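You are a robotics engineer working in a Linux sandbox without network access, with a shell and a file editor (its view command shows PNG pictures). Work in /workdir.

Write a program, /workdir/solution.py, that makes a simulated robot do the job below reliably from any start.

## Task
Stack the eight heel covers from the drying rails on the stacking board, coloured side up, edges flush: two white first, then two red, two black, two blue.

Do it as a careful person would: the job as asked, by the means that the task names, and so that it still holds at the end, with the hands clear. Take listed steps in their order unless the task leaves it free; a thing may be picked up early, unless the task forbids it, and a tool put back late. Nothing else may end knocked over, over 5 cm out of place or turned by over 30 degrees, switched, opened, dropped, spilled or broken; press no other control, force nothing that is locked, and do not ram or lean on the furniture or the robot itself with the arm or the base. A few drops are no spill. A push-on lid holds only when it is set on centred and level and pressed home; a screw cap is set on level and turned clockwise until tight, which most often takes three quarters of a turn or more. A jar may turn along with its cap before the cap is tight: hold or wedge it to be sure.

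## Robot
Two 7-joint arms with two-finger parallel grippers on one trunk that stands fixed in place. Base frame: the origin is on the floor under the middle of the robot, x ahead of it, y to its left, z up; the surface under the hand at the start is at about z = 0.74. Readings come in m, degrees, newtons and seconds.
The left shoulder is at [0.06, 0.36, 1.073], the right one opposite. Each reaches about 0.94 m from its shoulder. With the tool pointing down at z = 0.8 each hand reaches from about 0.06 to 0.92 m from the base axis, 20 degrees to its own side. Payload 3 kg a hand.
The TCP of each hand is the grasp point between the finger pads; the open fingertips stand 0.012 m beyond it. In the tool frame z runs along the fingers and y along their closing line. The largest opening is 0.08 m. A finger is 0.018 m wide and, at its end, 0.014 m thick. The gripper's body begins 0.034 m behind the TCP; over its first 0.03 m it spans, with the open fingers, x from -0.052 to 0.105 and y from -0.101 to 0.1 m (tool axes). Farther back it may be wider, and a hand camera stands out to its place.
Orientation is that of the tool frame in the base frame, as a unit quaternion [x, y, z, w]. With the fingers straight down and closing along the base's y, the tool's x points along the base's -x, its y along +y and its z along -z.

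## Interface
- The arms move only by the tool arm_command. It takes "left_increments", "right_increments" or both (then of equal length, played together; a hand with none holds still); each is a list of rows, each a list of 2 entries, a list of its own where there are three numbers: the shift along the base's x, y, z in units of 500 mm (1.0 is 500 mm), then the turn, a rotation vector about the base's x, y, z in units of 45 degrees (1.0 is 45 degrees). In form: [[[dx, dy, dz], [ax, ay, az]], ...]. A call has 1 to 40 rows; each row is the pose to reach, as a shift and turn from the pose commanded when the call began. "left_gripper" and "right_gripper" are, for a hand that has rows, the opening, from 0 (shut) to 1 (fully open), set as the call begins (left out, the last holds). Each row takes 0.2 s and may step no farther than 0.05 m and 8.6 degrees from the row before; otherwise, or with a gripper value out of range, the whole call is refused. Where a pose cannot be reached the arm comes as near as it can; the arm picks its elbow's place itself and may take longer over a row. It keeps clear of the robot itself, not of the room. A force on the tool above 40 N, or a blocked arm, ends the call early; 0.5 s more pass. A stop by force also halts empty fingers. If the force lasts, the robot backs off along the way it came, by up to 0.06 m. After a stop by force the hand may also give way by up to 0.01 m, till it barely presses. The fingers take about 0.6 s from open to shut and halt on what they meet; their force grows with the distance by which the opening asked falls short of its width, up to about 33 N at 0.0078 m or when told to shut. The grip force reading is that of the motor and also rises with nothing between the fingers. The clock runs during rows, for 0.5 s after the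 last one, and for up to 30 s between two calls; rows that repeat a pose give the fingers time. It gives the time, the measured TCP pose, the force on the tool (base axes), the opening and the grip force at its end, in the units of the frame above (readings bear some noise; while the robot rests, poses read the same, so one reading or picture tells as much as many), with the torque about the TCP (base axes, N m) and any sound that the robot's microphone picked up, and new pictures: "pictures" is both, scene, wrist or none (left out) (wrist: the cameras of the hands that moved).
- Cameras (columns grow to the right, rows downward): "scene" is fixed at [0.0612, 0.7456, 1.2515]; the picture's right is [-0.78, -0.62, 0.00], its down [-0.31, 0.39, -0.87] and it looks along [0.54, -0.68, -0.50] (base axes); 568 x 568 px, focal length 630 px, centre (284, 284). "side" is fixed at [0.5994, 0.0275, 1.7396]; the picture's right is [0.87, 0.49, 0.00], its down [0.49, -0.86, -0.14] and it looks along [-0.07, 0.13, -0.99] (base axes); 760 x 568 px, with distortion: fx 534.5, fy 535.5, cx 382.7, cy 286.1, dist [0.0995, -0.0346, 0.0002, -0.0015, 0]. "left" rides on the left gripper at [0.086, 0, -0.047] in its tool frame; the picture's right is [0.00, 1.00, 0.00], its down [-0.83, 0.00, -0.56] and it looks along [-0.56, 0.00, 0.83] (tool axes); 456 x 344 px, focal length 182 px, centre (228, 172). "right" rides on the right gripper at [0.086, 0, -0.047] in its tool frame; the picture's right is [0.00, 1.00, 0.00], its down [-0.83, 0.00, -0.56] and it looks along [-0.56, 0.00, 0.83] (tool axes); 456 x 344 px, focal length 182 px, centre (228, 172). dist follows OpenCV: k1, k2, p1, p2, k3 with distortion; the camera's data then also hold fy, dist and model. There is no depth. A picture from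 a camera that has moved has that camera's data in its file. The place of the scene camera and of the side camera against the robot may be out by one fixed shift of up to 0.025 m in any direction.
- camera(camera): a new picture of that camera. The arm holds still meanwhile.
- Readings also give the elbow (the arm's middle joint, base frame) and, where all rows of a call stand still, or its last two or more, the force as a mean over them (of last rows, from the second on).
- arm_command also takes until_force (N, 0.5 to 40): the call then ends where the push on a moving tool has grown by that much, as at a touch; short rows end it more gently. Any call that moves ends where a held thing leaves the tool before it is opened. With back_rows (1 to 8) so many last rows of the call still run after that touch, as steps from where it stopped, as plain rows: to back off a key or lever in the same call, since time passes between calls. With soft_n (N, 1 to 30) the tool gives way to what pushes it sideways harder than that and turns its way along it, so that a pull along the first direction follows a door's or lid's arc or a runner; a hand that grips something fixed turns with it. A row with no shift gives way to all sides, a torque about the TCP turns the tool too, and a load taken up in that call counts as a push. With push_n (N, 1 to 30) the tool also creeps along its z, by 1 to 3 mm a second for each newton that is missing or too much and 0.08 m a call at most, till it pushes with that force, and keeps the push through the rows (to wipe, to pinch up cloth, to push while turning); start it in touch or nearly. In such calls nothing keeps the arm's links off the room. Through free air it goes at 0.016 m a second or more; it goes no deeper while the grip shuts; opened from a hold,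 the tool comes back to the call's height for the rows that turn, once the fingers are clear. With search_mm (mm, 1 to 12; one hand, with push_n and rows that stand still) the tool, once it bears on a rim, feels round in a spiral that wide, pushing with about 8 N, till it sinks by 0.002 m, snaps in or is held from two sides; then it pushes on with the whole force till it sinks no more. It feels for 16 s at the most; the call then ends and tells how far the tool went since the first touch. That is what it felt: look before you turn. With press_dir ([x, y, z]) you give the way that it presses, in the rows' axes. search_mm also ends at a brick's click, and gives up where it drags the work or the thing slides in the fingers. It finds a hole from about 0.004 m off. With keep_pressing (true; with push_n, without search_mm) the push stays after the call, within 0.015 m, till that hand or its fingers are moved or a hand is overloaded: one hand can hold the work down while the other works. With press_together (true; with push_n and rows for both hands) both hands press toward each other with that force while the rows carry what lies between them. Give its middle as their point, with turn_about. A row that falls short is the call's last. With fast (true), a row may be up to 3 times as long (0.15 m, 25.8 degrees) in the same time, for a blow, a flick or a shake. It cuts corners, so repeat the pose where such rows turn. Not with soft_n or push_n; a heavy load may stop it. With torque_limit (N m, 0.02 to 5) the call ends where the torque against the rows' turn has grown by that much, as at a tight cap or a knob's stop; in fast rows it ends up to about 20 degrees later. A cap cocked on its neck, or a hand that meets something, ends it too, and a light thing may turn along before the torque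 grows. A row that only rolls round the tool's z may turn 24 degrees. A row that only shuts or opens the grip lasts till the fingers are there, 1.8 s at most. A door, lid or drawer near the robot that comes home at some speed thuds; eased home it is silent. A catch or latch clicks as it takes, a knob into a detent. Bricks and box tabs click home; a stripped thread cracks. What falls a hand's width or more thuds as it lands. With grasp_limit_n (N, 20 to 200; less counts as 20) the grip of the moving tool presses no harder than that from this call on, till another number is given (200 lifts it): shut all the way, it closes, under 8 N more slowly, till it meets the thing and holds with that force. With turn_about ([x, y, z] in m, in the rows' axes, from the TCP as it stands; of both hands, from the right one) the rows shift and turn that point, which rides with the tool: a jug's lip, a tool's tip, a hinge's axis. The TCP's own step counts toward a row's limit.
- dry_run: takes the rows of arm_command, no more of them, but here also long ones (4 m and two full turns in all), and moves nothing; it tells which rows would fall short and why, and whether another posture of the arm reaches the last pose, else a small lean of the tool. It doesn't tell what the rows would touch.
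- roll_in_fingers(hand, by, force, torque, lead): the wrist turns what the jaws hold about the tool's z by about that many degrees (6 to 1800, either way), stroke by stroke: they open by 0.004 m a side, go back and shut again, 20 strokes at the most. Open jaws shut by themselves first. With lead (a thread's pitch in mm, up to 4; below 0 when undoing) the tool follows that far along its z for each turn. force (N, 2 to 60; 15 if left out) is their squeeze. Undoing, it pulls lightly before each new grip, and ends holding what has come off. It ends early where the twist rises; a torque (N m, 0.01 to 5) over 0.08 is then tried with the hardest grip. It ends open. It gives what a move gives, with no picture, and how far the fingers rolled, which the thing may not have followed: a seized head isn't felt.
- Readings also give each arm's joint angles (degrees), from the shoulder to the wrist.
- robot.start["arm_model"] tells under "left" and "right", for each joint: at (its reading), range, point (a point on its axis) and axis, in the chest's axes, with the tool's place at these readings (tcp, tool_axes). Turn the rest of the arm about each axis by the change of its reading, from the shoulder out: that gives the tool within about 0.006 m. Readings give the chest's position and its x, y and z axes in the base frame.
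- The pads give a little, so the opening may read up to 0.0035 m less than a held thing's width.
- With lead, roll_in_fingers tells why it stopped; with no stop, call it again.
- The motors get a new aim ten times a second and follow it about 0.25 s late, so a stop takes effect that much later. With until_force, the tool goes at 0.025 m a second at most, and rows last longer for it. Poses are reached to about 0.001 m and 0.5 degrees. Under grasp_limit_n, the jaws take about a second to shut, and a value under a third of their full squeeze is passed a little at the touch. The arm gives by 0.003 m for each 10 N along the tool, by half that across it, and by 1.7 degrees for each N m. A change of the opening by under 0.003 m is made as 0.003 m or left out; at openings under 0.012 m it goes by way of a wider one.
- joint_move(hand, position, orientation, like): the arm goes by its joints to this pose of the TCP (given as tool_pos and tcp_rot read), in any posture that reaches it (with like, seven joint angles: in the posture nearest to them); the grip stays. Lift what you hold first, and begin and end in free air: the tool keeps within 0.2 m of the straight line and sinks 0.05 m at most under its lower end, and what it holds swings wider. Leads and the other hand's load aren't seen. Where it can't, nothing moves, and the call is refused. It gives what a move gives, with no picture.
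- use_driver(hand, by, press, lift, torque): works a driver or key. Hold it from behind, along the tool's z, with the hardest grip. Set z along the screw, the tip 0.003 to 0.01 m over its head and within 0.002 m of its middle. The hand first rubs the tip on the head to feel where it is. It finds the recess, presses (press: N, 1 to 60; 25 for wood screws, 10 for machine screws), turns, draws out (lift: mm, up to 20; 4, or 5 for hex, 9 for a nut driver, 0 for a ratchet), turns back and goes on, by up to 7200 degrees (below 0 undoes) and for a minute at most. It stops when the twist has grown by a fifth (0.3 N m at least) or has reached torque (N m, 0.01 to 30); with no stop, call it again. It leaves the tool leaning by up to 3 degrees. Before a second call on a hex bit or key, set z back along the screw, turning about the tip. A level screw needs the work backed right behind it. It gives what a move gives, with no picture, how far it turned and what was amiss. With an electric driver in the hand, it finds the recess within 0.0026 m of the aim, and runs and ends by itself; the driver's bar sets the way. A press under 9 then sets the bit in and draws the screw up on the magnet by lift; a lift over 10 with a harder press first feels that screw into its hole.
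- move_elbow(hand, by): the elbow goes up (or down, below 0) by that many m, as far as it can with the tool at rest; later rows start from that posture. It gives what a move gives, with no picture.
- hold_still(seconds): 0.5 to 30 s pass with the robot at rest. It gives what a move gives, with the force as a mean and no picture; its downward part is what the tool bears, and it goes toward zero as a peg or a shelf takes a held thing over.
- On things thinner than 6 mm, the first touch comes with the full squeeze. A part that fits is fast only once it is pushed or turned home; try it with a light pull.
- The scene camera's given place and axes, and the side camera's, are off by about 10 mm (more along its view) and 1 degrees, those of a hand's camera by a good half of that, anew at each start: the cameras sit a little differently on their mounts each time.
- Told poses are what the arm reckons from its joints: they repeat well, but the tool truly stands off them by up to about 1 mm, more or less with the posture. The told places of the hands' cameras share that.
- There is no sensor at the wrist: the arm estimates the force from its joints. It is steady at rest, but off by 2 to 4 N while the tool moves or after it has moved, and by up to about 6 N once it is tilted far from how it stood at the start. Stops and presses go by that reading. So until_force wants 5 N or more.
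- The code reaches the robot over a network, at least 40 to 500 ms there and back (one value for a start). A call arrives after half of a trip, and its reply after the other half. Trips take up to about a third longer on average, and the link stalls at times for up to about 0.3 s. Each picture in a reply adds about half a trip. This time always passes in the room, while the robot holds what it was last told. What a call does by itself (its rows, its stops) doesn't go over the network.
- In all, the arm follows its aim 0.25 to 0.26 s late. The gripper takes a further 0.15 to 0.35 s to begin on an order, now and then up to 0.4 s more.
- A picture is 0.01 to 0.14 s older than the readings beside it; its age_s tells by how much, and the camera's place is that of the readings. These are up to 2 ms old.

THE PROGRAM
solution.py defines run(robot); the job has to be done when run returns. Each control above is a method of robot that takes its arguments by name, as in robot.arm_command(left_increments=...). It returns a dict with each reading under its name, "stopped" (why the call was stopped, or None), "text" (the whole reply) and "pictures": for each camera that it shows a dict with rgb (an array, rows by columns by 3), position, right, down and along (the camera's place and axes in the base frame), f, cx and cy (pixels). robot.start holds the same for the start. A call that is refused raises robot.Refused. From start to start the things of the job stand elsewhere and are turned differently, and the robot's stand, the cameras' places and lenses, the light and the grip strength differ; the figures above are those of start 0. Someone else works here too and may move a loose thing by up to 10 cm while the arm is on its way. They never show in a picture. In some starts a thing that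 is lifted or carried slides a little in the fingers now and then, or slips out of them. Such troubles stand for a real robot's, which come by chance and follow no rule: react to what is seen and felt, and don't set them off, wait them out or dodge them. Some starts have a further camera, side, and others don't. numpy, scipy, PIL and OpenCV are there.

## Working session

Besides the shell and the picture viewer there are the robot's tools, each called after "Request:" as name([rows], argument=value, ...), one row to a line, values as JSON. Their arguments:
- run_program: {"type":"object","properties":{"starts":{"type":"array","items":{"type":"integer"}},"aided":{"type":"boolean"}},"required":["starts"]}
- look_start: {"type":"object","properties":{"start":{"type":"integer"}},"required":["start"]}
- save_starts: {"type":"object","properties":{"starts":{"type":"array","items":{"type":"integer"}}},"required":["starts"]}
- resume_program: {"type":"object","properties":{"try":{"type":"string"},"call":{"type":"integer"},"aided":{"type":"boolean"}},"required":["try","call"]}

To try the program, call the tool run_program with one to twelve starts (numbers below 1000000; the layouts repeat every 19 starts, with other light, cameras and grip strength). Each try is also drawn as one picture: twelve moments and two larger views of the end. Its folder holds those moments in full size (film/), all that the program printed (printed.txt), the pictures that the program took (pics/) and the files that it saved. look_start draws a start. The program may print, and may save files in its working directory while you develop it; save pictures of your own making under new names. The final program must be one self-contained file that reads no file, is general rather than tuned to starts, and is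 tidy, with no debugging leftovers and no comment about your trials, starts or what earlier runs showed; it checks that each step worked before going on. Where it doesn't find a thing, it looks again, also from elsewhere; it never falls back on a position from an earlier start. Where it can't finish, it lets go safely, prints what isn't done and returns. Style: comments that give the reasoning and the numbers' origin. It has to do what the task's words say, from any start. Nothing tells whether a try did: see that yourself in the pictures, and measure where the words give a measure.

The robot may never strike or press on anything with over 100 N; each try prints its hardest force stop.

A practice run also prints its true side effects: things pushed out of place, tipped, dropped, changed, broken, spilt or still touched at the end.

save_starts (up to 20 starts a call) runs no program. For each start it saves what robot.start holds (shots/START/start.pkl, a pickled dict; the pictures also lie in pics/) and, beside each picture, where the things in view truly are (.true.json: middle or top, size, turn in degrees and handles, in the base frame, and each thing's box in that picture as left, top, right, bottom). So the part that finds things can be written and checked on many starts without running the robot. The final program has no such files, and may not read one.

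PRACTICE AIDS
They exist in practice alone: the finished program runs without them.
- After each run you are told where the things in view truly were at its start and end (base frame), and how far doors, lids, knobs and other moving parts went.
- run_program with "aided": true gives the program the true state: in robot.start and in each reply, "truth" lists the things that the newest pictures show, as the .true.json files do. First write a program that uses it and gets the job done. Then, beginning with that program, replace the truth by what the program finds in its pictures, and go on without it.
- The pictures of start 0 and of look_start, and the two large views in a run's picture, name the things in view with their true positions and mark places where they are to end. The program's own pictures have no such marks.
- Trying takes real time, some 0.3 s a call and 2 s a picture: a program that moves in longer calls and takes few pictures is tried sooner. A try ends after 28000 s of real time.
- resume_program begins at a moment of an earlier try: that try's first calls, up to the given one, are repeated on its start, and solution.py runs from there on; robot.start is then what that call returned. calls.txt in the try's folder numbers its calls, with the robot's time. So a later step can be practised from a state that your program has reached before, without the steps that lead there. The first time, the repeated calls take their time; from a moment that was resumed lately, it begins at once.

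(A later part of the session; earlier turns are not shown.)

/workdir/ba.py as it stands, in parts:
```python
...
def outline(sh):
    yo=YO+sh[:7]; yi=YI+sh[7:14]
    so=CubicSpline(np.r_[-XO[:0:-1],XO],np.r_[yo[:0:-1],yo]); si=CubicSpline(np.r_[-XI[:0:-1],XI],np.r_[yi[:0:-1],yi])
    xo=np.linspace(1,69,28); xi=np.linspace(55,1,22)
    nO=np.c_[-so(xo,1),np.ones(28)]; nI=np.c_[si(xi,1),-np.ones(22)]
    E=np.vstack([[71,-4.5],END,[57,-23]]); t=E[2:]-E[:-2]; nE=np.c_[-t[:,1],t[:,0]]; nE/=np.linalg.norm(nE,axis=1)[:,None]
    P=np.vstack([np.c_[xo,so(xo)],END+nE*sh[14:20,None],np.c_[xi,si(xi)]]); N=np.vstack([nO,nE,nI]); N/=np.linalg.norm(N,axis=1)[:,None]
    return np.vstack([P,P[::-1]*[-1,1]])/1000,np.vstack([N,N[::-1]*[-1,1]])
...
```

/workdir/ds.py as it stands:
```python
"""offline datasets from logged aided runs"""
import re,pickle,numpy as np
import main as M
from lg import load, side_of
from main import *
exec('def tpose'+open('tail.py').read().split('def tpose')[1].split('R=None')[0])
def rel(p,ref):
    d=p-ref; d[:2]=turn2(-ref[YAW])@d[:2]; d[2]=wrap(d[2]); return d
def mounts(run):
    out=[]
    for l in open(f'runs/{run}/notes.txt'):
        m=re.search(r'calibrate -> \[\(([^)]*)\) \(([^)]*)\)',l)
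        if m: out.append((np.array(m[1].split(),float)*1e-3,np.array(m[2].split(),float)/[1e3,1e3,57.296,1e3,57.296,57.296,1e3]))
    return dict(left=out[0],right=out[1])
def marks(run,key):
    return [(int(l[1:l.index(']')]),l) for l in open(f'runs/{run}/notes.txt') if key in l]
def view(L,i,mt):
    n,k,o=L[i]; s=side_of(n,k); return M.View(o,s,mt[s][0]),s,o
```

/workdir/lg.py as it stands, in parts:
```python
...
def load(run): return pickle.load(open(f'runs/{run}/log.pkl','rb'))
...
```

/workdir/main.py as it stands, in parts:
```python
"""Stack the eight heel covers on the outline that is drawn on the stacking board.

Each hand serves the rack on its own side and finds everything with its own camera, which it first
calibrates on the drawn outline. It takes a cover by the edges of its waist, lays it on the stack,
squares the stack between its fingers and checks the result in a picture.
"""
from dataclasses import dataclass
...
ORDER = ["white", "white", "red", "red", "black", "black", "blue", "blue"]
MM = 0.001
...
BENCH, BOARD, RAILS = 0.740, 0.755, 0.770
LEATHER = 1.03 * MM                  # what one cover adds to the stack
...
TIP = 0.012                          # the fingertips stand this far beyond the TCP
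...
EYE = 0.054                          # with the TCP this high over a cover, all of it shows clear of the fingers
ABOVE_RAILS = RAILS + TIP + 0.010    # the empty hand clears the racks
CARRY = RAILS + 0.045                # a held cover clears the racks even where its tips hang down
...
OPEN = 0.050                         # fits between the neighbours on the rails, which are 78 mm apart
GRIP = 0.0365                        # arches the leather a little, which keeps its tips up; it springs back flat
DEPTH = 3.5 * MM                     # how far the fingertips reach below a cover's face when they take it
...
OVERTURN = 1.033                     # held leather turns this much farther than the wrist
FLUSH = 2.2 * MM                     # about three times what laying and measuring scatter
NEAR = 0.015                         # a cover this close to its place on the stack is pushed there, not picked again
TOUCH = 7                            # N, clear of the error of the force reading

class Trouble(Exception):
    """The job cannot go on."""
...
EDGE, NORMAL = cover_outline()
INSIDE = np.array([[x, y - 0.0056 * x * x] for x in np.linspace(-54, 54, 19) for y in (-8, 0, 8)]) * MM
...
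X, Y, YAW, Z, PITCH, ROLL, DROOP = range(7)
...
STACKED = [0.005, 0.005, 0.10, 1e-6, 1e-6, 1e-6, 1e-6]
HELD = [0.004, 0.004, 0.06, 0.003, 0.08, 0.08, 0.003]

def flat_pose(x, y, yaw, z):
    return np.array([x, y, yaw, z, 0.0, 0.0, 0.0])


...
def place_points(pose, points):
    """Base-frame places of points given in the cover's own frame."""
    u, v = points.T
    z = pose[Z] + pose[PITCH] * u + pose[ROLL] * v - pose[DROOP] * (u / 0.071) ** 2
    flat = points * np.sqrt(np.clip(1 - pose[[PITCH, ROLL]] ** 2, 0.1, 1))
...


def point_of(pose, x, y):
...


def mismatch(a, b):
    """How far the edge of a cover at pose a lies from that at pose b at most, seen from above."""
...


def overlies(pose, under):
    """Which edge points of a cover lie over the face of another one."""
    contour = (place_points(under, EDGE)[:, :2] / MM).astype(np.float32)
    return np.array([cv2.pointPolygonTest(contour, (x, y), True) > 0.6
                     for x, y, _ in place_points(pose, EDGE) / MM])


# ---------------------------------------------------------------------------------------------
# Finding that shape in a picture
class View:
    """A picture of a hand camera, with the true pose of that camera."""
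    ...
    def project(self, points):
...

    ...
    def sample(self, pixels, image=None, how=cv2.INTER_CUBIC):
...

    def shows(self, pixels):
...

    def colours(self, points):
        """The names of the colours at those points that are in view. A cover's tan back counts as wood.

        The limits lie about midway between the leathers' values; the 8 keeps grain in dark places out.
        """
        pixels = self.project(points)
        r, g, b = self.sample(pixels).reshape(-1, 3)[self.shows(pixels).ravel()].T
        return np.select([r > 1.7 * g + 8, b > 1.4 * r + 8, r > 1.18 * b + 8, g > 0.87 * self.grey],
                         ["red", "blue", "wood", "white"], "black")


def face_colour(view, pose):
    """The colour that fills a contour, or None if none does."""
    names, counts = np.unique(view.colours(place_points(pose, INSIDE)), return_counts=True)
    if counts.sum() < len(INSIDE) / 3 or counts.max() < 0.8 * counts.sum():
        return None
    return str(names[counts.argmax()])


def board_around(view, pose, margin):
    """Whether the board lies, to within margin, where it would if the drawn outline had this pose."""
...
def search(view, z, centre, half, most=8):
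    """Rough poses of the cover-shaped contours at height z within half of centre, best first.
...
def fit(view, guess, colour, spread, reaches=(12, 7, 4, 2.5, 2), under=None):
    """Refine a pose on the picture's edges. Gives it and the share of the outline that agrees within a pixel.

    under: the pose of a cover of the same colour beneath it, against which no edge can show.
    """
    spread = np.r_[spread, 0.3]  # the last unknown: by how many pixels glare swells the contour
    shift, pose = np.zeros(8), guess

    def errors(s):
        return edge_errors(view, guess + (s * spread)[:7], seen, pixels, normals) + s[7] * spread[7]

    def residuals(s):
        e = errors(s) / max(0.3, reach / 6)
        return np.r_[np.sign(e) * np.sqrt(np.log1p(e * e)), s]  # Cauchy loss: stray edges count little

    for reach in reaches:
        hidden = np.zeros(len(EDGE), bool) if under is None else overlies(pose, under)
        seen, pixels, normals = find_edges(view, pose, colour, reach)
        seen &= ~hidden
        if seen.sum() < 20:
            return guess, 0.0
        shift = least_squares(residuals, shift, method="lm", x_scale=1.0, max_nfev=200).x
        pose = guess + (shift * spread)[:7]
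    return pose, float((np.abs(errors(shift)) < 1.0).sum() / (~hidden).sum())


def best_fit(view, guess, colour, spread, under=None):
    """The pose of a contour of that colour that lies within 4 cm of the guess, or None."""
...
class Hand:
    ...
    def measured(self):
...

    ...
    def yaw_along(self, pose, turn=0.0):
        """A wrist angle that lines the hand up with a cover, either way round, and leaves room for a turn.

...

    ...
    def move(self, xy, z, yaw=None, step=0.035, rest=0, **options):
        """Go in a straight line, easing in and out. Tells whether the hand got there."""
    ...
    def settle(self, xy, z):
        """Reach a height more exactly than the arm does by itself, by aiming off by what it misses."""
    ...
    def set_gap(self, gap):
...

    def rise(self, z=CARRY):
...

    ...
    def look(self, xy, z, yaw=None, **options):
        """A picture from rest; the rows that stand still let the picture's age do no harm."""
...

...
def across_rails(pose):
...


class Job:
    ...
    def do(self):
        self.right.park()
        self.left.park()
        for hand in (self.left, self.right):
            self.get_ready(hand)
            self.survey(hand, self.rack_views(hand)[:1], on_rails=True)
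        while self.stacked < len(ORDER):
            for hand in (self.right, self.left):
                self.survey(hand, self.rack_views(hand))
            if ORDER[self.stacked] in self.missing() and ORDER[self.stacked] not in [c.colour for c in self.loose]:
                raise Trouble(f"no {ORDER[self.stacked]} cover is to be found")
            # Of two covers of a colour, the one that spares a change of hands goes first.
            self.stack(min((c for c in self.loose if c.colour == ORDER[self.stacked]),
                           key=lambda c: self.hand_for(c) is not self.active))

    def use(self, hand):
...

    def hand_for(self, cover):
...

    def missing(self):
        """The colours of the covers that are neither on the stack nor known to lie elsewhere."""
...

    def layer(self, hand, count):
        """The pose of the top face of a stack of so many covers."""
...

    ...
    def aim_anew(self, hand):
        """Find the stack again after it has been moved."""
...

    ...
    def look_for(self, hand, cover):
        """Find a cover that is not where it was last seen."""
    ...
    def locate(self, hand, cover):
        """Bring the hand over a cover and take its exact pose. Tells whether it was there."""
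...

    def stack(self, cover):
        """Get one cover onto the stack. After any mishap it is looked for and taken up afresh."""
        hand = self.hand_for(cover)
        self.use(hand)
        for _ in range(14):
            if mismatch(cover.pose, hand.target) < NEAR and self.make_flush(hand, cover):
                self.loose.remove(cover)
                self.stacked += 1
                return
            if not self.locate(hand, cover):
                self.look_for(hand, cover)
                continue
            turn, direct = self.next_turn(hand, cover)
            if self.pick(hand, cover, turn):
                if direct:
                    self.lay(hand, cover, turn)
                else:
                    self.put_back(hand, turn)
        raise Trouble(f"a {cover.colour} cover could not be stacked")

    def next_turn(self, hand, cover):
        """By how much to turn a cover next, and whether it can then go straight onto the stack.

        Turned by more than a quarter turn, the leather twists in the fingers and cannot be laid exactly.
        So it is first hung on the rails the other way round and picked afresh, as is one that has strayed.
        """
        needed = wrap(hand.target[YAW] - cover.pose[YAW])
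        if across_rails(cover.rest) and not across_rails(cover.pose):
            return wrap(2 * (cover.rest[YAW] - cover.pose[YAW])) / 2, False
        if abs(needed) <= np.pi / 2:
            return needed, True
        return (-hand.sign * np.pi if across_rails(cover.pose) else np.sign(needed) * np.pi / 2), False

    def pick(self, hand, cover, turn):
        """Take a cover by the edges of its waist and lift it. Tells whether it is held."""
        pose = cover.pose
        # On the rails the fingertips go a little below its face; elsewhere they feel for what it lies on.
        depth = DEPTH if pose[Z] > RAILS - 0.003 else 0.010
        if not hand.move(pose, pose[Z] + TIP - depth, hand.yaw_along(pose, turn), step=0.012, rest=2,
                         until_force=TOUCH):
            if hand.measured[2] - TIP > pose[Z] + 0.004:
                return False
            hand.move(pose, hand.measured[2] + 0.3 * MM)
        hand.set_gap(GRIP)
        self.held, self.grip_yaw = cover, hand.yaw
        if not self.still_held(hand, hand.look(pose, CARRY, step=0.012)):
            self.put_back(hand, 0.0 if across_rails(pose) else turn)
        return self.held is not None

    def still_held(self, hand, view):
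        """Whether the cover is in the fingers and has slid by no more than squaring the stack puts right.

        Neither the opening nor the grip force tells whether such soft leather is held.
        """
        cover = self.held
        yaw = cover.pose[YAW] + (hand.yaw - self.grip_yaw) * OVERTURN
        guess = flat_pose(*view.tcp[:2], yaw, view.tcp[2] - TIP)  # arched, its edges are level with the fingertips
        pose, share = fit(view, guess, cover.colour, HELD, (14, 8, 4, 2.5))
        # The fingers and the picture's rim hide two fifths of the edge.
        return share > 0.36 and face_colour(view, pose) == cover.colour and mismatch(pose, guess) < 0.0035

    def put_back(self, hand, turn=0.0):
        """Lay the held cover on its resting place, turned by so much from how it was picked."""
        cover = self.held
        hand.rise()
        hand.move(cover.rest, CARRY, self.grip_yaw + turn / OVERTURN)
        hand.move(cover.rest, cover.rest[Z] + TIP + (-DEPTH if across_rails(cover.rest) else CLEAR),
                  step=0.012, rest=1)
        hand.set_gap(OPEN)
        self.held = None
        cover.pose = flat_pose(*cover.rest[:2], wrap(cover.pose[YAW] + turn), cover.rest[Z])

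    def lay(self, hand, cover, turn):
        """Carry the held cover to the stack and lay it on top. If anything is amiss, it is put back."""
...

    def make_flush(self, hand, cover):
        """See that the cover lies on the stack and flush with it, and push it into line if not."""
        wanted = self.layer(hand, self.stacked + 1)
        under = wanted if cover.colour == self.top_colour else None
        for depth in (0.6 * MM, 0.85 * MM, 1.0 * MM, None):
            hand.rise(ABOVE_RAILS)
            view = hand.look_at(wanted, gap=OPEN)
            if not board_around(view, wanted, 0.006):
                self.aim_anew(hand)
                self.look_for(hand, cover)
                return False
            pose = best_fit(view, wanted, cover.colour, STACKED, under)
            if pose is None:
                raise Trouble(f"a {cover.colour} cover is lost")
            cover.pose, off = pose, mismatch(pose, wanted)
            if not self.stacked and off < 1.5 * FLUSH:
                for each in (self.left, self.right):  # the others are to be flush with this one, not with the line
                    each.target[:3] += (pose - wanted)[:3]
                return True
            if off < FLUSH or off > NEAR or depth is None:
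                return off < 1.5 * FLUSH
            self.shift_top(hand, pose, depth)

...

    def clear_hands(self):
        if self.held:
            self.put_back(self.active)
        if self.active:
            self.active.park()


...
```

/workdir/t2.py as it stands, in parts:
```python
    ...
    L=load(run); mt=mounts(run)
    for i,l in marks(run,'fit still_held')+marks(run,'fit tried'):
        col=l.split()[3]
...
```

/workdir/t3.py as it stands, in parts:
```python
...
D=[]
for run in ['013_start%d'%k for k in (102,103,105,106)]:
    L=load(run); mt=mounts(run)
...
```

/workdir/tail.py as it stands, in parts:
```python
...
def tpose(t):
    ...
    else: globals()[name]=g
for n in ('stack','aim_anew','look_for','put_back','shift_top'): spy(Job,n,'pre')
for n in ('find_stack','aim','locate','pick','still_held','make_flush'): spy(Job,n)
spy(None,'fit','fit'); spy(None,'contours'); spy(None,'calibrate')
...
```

```bash
cd /workdir && cp main.py main_v1.py && python - <<'E'
s=open('main.py').read()
def rep(a,b):
    global s
    assert s.count(a)==1,(s.count(a),a); s=s.replace(a,b)
rep('''        The limits lie about midway between the leathers' values; the 8 keeps grain in dark places out.
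        """
        pixels = self.project(points)
        r, g, b = self.sample(pixels).reshape(-1, 3)[self.shows(pixels).ravel()].T
        return np.select([r > 1.7 * g + 8, b > 1.4 * r + 8, r > 1.18 * b + 8, g > 0.87 * self.grey],
                         ["red", "blue", "wood", "white"], "black")
''','''        The limits lie about midway between the leathers' values; the 8 keeps grain in dark places out.
        White is told from black by the brightest quarter, since the hand shades a part of the face.
        """
        pixels = self.project(points)
        r, g, b = self.sample(pixels).reshape(-1, 3)[self.shows(pixels).ravel()].T
        neutral = "white" if (g > 0.87 * self.grey).sum() > len(g) / 4 else "black"
        return np.select([r > 1.7 * g + 8, b > 1.4 * r + 8, r > 1.18 * b + 8], ["red", "blue", "wood"], neutral)

    def overlaps(self, pose, behind):
        """Which edge points of a cover show against the face of another one."""
        contour = self.project(place_points(behind, EDGE)).astype(np.float32)
        return np.array([cv2.pointPolygonTest(contour, (x, y), True) > 1
                         for x, y in self.project(place_points(pose, EDGE))])
''')
rep('''def overlies(pose, under):
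    """Which edge points of a cover lie over the face of another one."""
    contour = (place_points(under, EDGE)[:, :2] / MM).astype(np.float32)
    return np.array([cv2.pointPolygonTest(contour, (x, y), True) > 0.6
                     for x, y, _ in place_points(pose, EDGE) / MM])


''','')
rep("else overlies(pose, under)","else view.overlaps(pose, under)")
open('main.py','w').write(s)
E
cat > t5.py <<'E'
from ds import *
D=[]
for run in ['013_start%d'%k for k in range(101,107)]:
    L=load(run); mt=mounts(run); N=open(f'runs/{run}/notes.txt').read().split('\n'); n=0
    for j,l in enumerate(N):
        if 'make_flush -> True' in l: n+=1
        if 'fit still_held' not in l: continue
        i=int(l[1:l.index(']')]); col=l.split()[3]
        if '102' in run and i>145 or run[-3:] in('101','104') and i>70: continue
        v,s,o=view(L,i,mt)
        T=sorted([tpose(t) for t in o['truth'] if t['name']=='heel cover' and np.linalg.norm(np.array(t['centre'][:2])-v.tcp[:2])<0.03],key=lambda p:p[Z])
        hover='fit lay' in N[j-1]
        under=flat_pose(*T[-2][:3],mt[s][1][Z]+n*LEATHER) if hover and n%2 else None
        g=flat_pose(*v.tcp[:2],T[-1][YAW],v.tcp[2]-TIP)
        D.append((run,i,o,s,mt[s][0],col,g,under,'hover' if hover else 'lift'))
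        if hover:
            v,s,o=view(L,i-1,mt); T=sorted([tpose(t) for t in o['truth'] if t['name']=='heel cover' and np.linalg.norm(np.array(t['centre'][:2])-v.tcp[:2])<0.03],key=lambda p:p[Z])
            D.append((run,i-1,o,s,mt[s][0],col,flat_pose(*v.tcp[:2],T[-1][YAW],v.tcp[2]-TIP),under,'side'))
pickle.dump(D,open('heldviews.pkl','wb')); print(len(D))
E
python t5.py; cat > t6.py <<'E'
from ds import *
import collections
D=pickle.load(open('heldviews.pkl','rb'))
def ev(name,mean,spread,reaches,useunder=True):
    S=collections.defaultdict(list)
    for run,i,o,s,m,col,g,under,kind in D:
        v=M.View(o,s,m); g=g+np.r_[0,0,0,mean]; g[:2]=point_of(g,0,0.0005)
        p,sh=M.fit(v,g,col,spread,reaches,under if useunder else None)
        S[col,kind,under is not None].append([1e3*mismatch(p,g),sh,face_colour(v,p)==col,*(rel(p,g)*[1e3,1e3,57.3,1e3,57.3,57.3,1e3])])
    print(name)
    for k in sorted(S):
        a=np.array(S[k]); print('  ',k,len(a),'mm max %.1f'%a[:,0].max(),'share min %.2f'%a[:,1].min(),'col',a[:,2].min(),a[:,3:].mean(0).round(1))
ev('new',[0.0005,0,-0.08,0.002],[0.004,0.004,0.06,0.0015,0.025,0.035,0.001],(12,7,4,2.5))
E
python t6.py
```

```text
143
new
   ('black', 'hover', False) 4 mm max 1.8 share min 0.49 col 1.0 [ 0.1 -0.3 -0.2  0.3 -0.1  0.8  0.2]
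   ('black', 'hover', True) 11 mm max 1.4 share min 0.45 col 1.0 [ 0.7 -0.3 -0.2  0.3  0.6  1.8 -0.7]
   ('black', 'lift', False) 19 mm max 2.4 share min 0.42 col 1.0 [ 0.4 -0.5 -0.2 -0.1 -0.3  1.8  0.3]
   ('black', 'side', False) 4 mm max 1.6 share min 0.48 col 1.0 [-0.   0.  -0.2  0.2  0.1  0.3 -0.1]
   ('black', 'side', True) 11 mm max 2.1 share min 0.44 col 1.0 [ 0.3 -0.3 -0.7  0.6  0.8  0.6 -0.4]
   ('blue', 'hover', False) 3 mm max 1.3 share min 0.53 col 1.0 [0.5 0.1 0.2 0.9 0.6 0.5 0.5]
   ('blue', 'hover', True) 3 mm max 1.8 share min 0.46 col 1.0 [ 0.1 -0.  -0.5  0.4  1.1  1.5  0.1]
   ('blue', 'lift', False) 8 mm max 1.9 share min 0.51 col 1.0 [ 0.2 -0.4 -0.  -0.1 -0.2  0.6  0.5]
   ('blue', 'side', False) 3 mm max 0.9 share min 0.52 col 1.0 [ 0.4  0.1  0.1  0.8  0.4 -0.   0.5]
   ('blue', 'side', True) 3 mm max 1.4 share min 0.49 col 1.0 [ 0.1  0.3 -0.3  0.6  1.1  0.3  0.6]
   ('red', 'hover', False) 4 mm max 0.9 share min 0.51 col 1.0 [ 0.2  0.   0.   0.3 -0.1 -0.1 -0.3]
   ('red', 'hover', True) 4 mm max 1.8 share min 0.45 col 1.0 [-0.1 -0.  -0.1 -0.2 -0.   0.8 -0.5]
   ('red', 'lift', False) 12 mm max 1.1 share min 0.53 col 1.0 [ 0.2 -0.2 -0.1 -0.  -0.4  0.4  0.2]
   ('red', 'side', False) 4 mm max 1.0 share min 0.53 col 1.0 [ 0.2 -0.1  0.   0.2  0.1 -0.4 -0.2]
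   ('red', 'side', True) 4 mm max 1.5 share min 0.49 col 1.0 [-0.1 -0.  -0.2  0.1  0.1 -0.3  0.1]
   ('white', 'hover', False) 8 mm max 1.2 share min 0.48 col 1.0 [-0.1  0.2  0.   0.  -0.6 -1.2  0. ]
   ('white', 'hover', True) 4 mm max 1.6 share min 0.42 col 1.0 [ 0.3 -0.1  0.1  0.  -0.3 -0.6 -0.4]
   ('white', 'lift', False) 22 mm max 1.1 share min 0.49 col 1.0 [ 0.1  0.1  0.1 -0.2 -0.4 -1.1  0.3]
   ('white', 'side', False) 8 mm max 1.4 share min 0.47 col 1.0 [-0.2  0.3  0.2  0.  -0.5 -1.3  0.1]
   ('white', 'side', True) 4 mm max 1.8 share min 0.50 col 1.0 [ 0.2 -0.1 -0.  -0.  -0.2 -1.7  0.1]
```

```bash
cd /workdir && python - <<'E'
s=open('main.py').read()
def rep(a,b):
    global s
    assert s.count(a)==1,(s.count(a),a); s=s.replace(a,b)
def between(a,b,new):
    global s
    i=s.index(a); j=s.index(b,i); s=s[:i]+new+s[j:]
rep('''calibrates on the drawn outline. It takes a cover by the edges of its waist, lays it on the stack,
squares the stack between its fingers and checks the result in a picture.
''','''calibrates on the drawn outline. It takes a cover by the edges of its waist, sees that the cover sits
right in its fingers and that the stack has not been moved, lays the cover on top and checks the result.
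After any mishap the cover goes back onto the rails and is taken afresh.
''')
rep('''FLUSH = 2.2 * MM                     # about three times what laying and measuring scatter
NEAR = 0.015                         # a cover this close to its place on the stack is pushed there, not picked again
''','''FLUSH = 3.5 * MM                     # at a cover's very tips; laying and measuring scatter by up to 2 mm each there
NEAR = 0.015                         # two sightings this close together are of the same cover
''')
rep("HELD = [0.004, 0.004, 0.06, 0.003, 0.08, 0.08, 0.003]","HELD = [0.004, 0.004, 0.06, 0.0015, 0.025, 0.035, 0.001]")
rep('''            if ORDER[self.stacked] in self.missing() and ORDER[self.stacked] not in [c.colour for c in self.loose]:
                raise Trouble(f"no {ORDER[self.stacked]} cover is to be found")
            # Of two covers of a colour, the one that spares a change of hands goes first.
            self.stack(min((c for c in self.loose if c.colour == ORDER[self.stacked]),
                           key=lambda c: self.hand_for(c) is not self.active))
''','''            due = [cover for cover in self.loose if cover.colour == ORDER[self.stacked]]
            if not due:
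                raise Trouble(f"no {ORDER[self.stacked]} cover is to be found")
            # Of two covers of a colour, the one that spares a change of hands goes first.
            self.stack(min(due, key=lambda cover: self.hand_for(cover) is not self.active))
''')
between("    def stack(self, cover):","    def next_turn(",'''    def stack(self, cover):
        """Get one cover onto the stack. After any mishap it is looked for and taken up afresh."""
        hand = self.hand_for(cover)
        self.use(hand)
        for _ in range(14):
            if mismatch(cover.pose, hand.target) < NEAR and self.lies_flush(hand, cover):
                self.loose.remove(cover)
                self.stacked += 1
                return
            if not self.locate(hand, cover):
                self.look_for(hand, cover)
                continue
            turn, direct = self.next_turn(hand, cover)
            if self.pick(hand, cover, turn):
                if direct:
                    self.lay(hand, cover, turn)
                else:
                    self.put_back(hand, turn)
        raise Trouble(f"a {cover.colour} cover could not be stacked")

''')
between("    def pick(self, hand, cover, turn):","    def put_back(",'''    def pick(self, hand, cover, turn):
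        """Take a cover by the edges of its waist and lift it. Tells whether it is held."""
        pose, top = cover.pose, self.layer(hand, self.stacked)
        yaw = hand.yaw_along(pose, turn)
        if self.stacked and np.linalg.norm(place_points(top, INSIDE)[:, :2] - pose[:2], axis=1).min() < 0.04:
            # The fingertips stay just above the stack, or they would take that along.
            hand.move(pose, top[Z] + TIP + 0.010, yaw, step=0.015)
            hand.settle(pose, top[Z] + TIP + 0.2 * MM)
        else:
            # On the rails they go a little below the cover's face; elsewhere they feel for what it lies on.
            depth = DEPTH if pose[Z] > RAILS - 0.003 else 0.010
            if not hand.move(pose, pose[Z] + TIP - depth, yaw, step=0.012, rest=2, until_force=TOUCH):
                if hand.measured[2] - TIP > pose[Z] + 0.004:
                    return False
                hand.move(pose, hand.measured[2] + 0.3 * MM)
        hand.set_gap(GRIP)
        self.held, self.grip_yaw = cover, hand.yaw
        if not self.still_held(hand, hand.look(pose, CARRY, step=0.012)):
            self.put_back(hand, 0.0 if across_rails(pose) else turn)
        return self.held is not None

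    def still_held(self, hand, view):
        """Whether the cover is in the fingers and has not slid.

        Neither the opening nor the grip force tells whether such soft leather is held.
        """
        cover = self.held
        yaw = cover.pose[YAW] + (hand.yaw - self.grip_yaw) * OVERTURN
        guess = flat_pose(*view.tcp[:2], yaw, view.tcp[2] - TIP) + ARCHED
        pose, share = fit(view, guess, cover.colour, HELD, (12, 7, 4, 2.5), self.twin(hand, cover))
        # The fingers and the picture's rim hide two fifths of the edge.
        return share > 0.34 and face_colour(view, pose) == cover.colour and mismatch(pose, guess) < 0.003

    def twin(self, hand, cover):
        """The pose of the stack's top face if it has this cover's colour."""
        return self.layer(hand, self.stacked) if cover.colour == self.top_colour else None

''')
between("    def make_flush(","    def clear_hands(",'''    def lies_flush(self, hand, cover):
        """Whether the cover lies on the stack and flush with it."""
        wanted = self.layer(hand, self.stacked + 1)
        hand.rise(ABOVE_RAILS)
        # The stack's own sides and the drawn line can mislead one view, so a fault has to show from three.
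        for aside in (0, 0.025, -0.025):
            view = hand.look(point_of(wanted, 0, aside), wanted[Z] + EYE, hand.yaw_along(wanted), gap=OPEN)
            if not board_around(view, wanted, 0.006):
                self.aim_anew(hand)
                self.look_for(hand, cover)
                return False
            pose = best_fit(view, wanted, cover.colour, STACKED, self.twin(hand, cover))
            if pose is not None:
                cover.pose = pose
                if mismatch(pose, wanted) < FLUSH:
                    if not self.stacked:
                        for each in (self.left, self.right):  # the others are to be flush with this one
                            each.target[:3] += (pose - wanted)[:3]
                    return True
        return False

''')
rep('''HELD = [0.004, 0.004, 0.06, 0.0015, 0.025, 0.035, 0.001]
''','''HELD = [0.004, 0.004, 0.06, 0.0015, 0.025, 0.035, 0.001]
ARCHED = np.array([0, 0, 0, 0.0007, 0, -0.075, 0.002])  # how a held cover's pose differs from a flat one's
''')
open('main.py','w').write(s)
t=open('tail.py').read()
t=t.replace("'put_back','shift_top')","'put_back')").replace("'make_flush'","'lies_flush'")
open('tail.py','w').write(t)
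E
cat main.py tail.py > solution.py && python -c "import solution"
cat > ev.py <<'E'
"""summary of runs from their notes"""
import sys,glob,re
for d in sorted(glob.glob(f'runs/{sys.argv[1]}_*')):
    N=open(d+'/notes.txt').read().split('\n')
    H=[float(l.split()[-1]) for l in N if 'fit still_held' in l]; Hs=[float(l.split()[-3]) for l in N if 'fit still_held' in l]
    S=[float(l.split()[-1]) for l in N if 'fit lay' in l]; Ss=[float(l.split()[-3]) for l in N if 'fit lay' in l]
    F=[]
    for j,l in enumerate(N):
        if 'lies_flush ->' in l:
            i=l[:l.index(']')+1]; f=[x for x in N[:j] if x.startswith(i) and 'fit tried' in x]
            if f: F.append(max(f,key=lambda x:float(x.split()[-3])).split()[-1])
    odd=[l[:40] for l in N if re.search(r'-> False|aim_anew|look_for',l)]
    print(d[5:],'held %.1f/%.2f'%(max(H),min(Hs)),'side %.1f/%.2f'%(max(S),min(Ss)),'flush',' '.join(F),N[-2],odd[:6])
E
```

```text
(no output)
```

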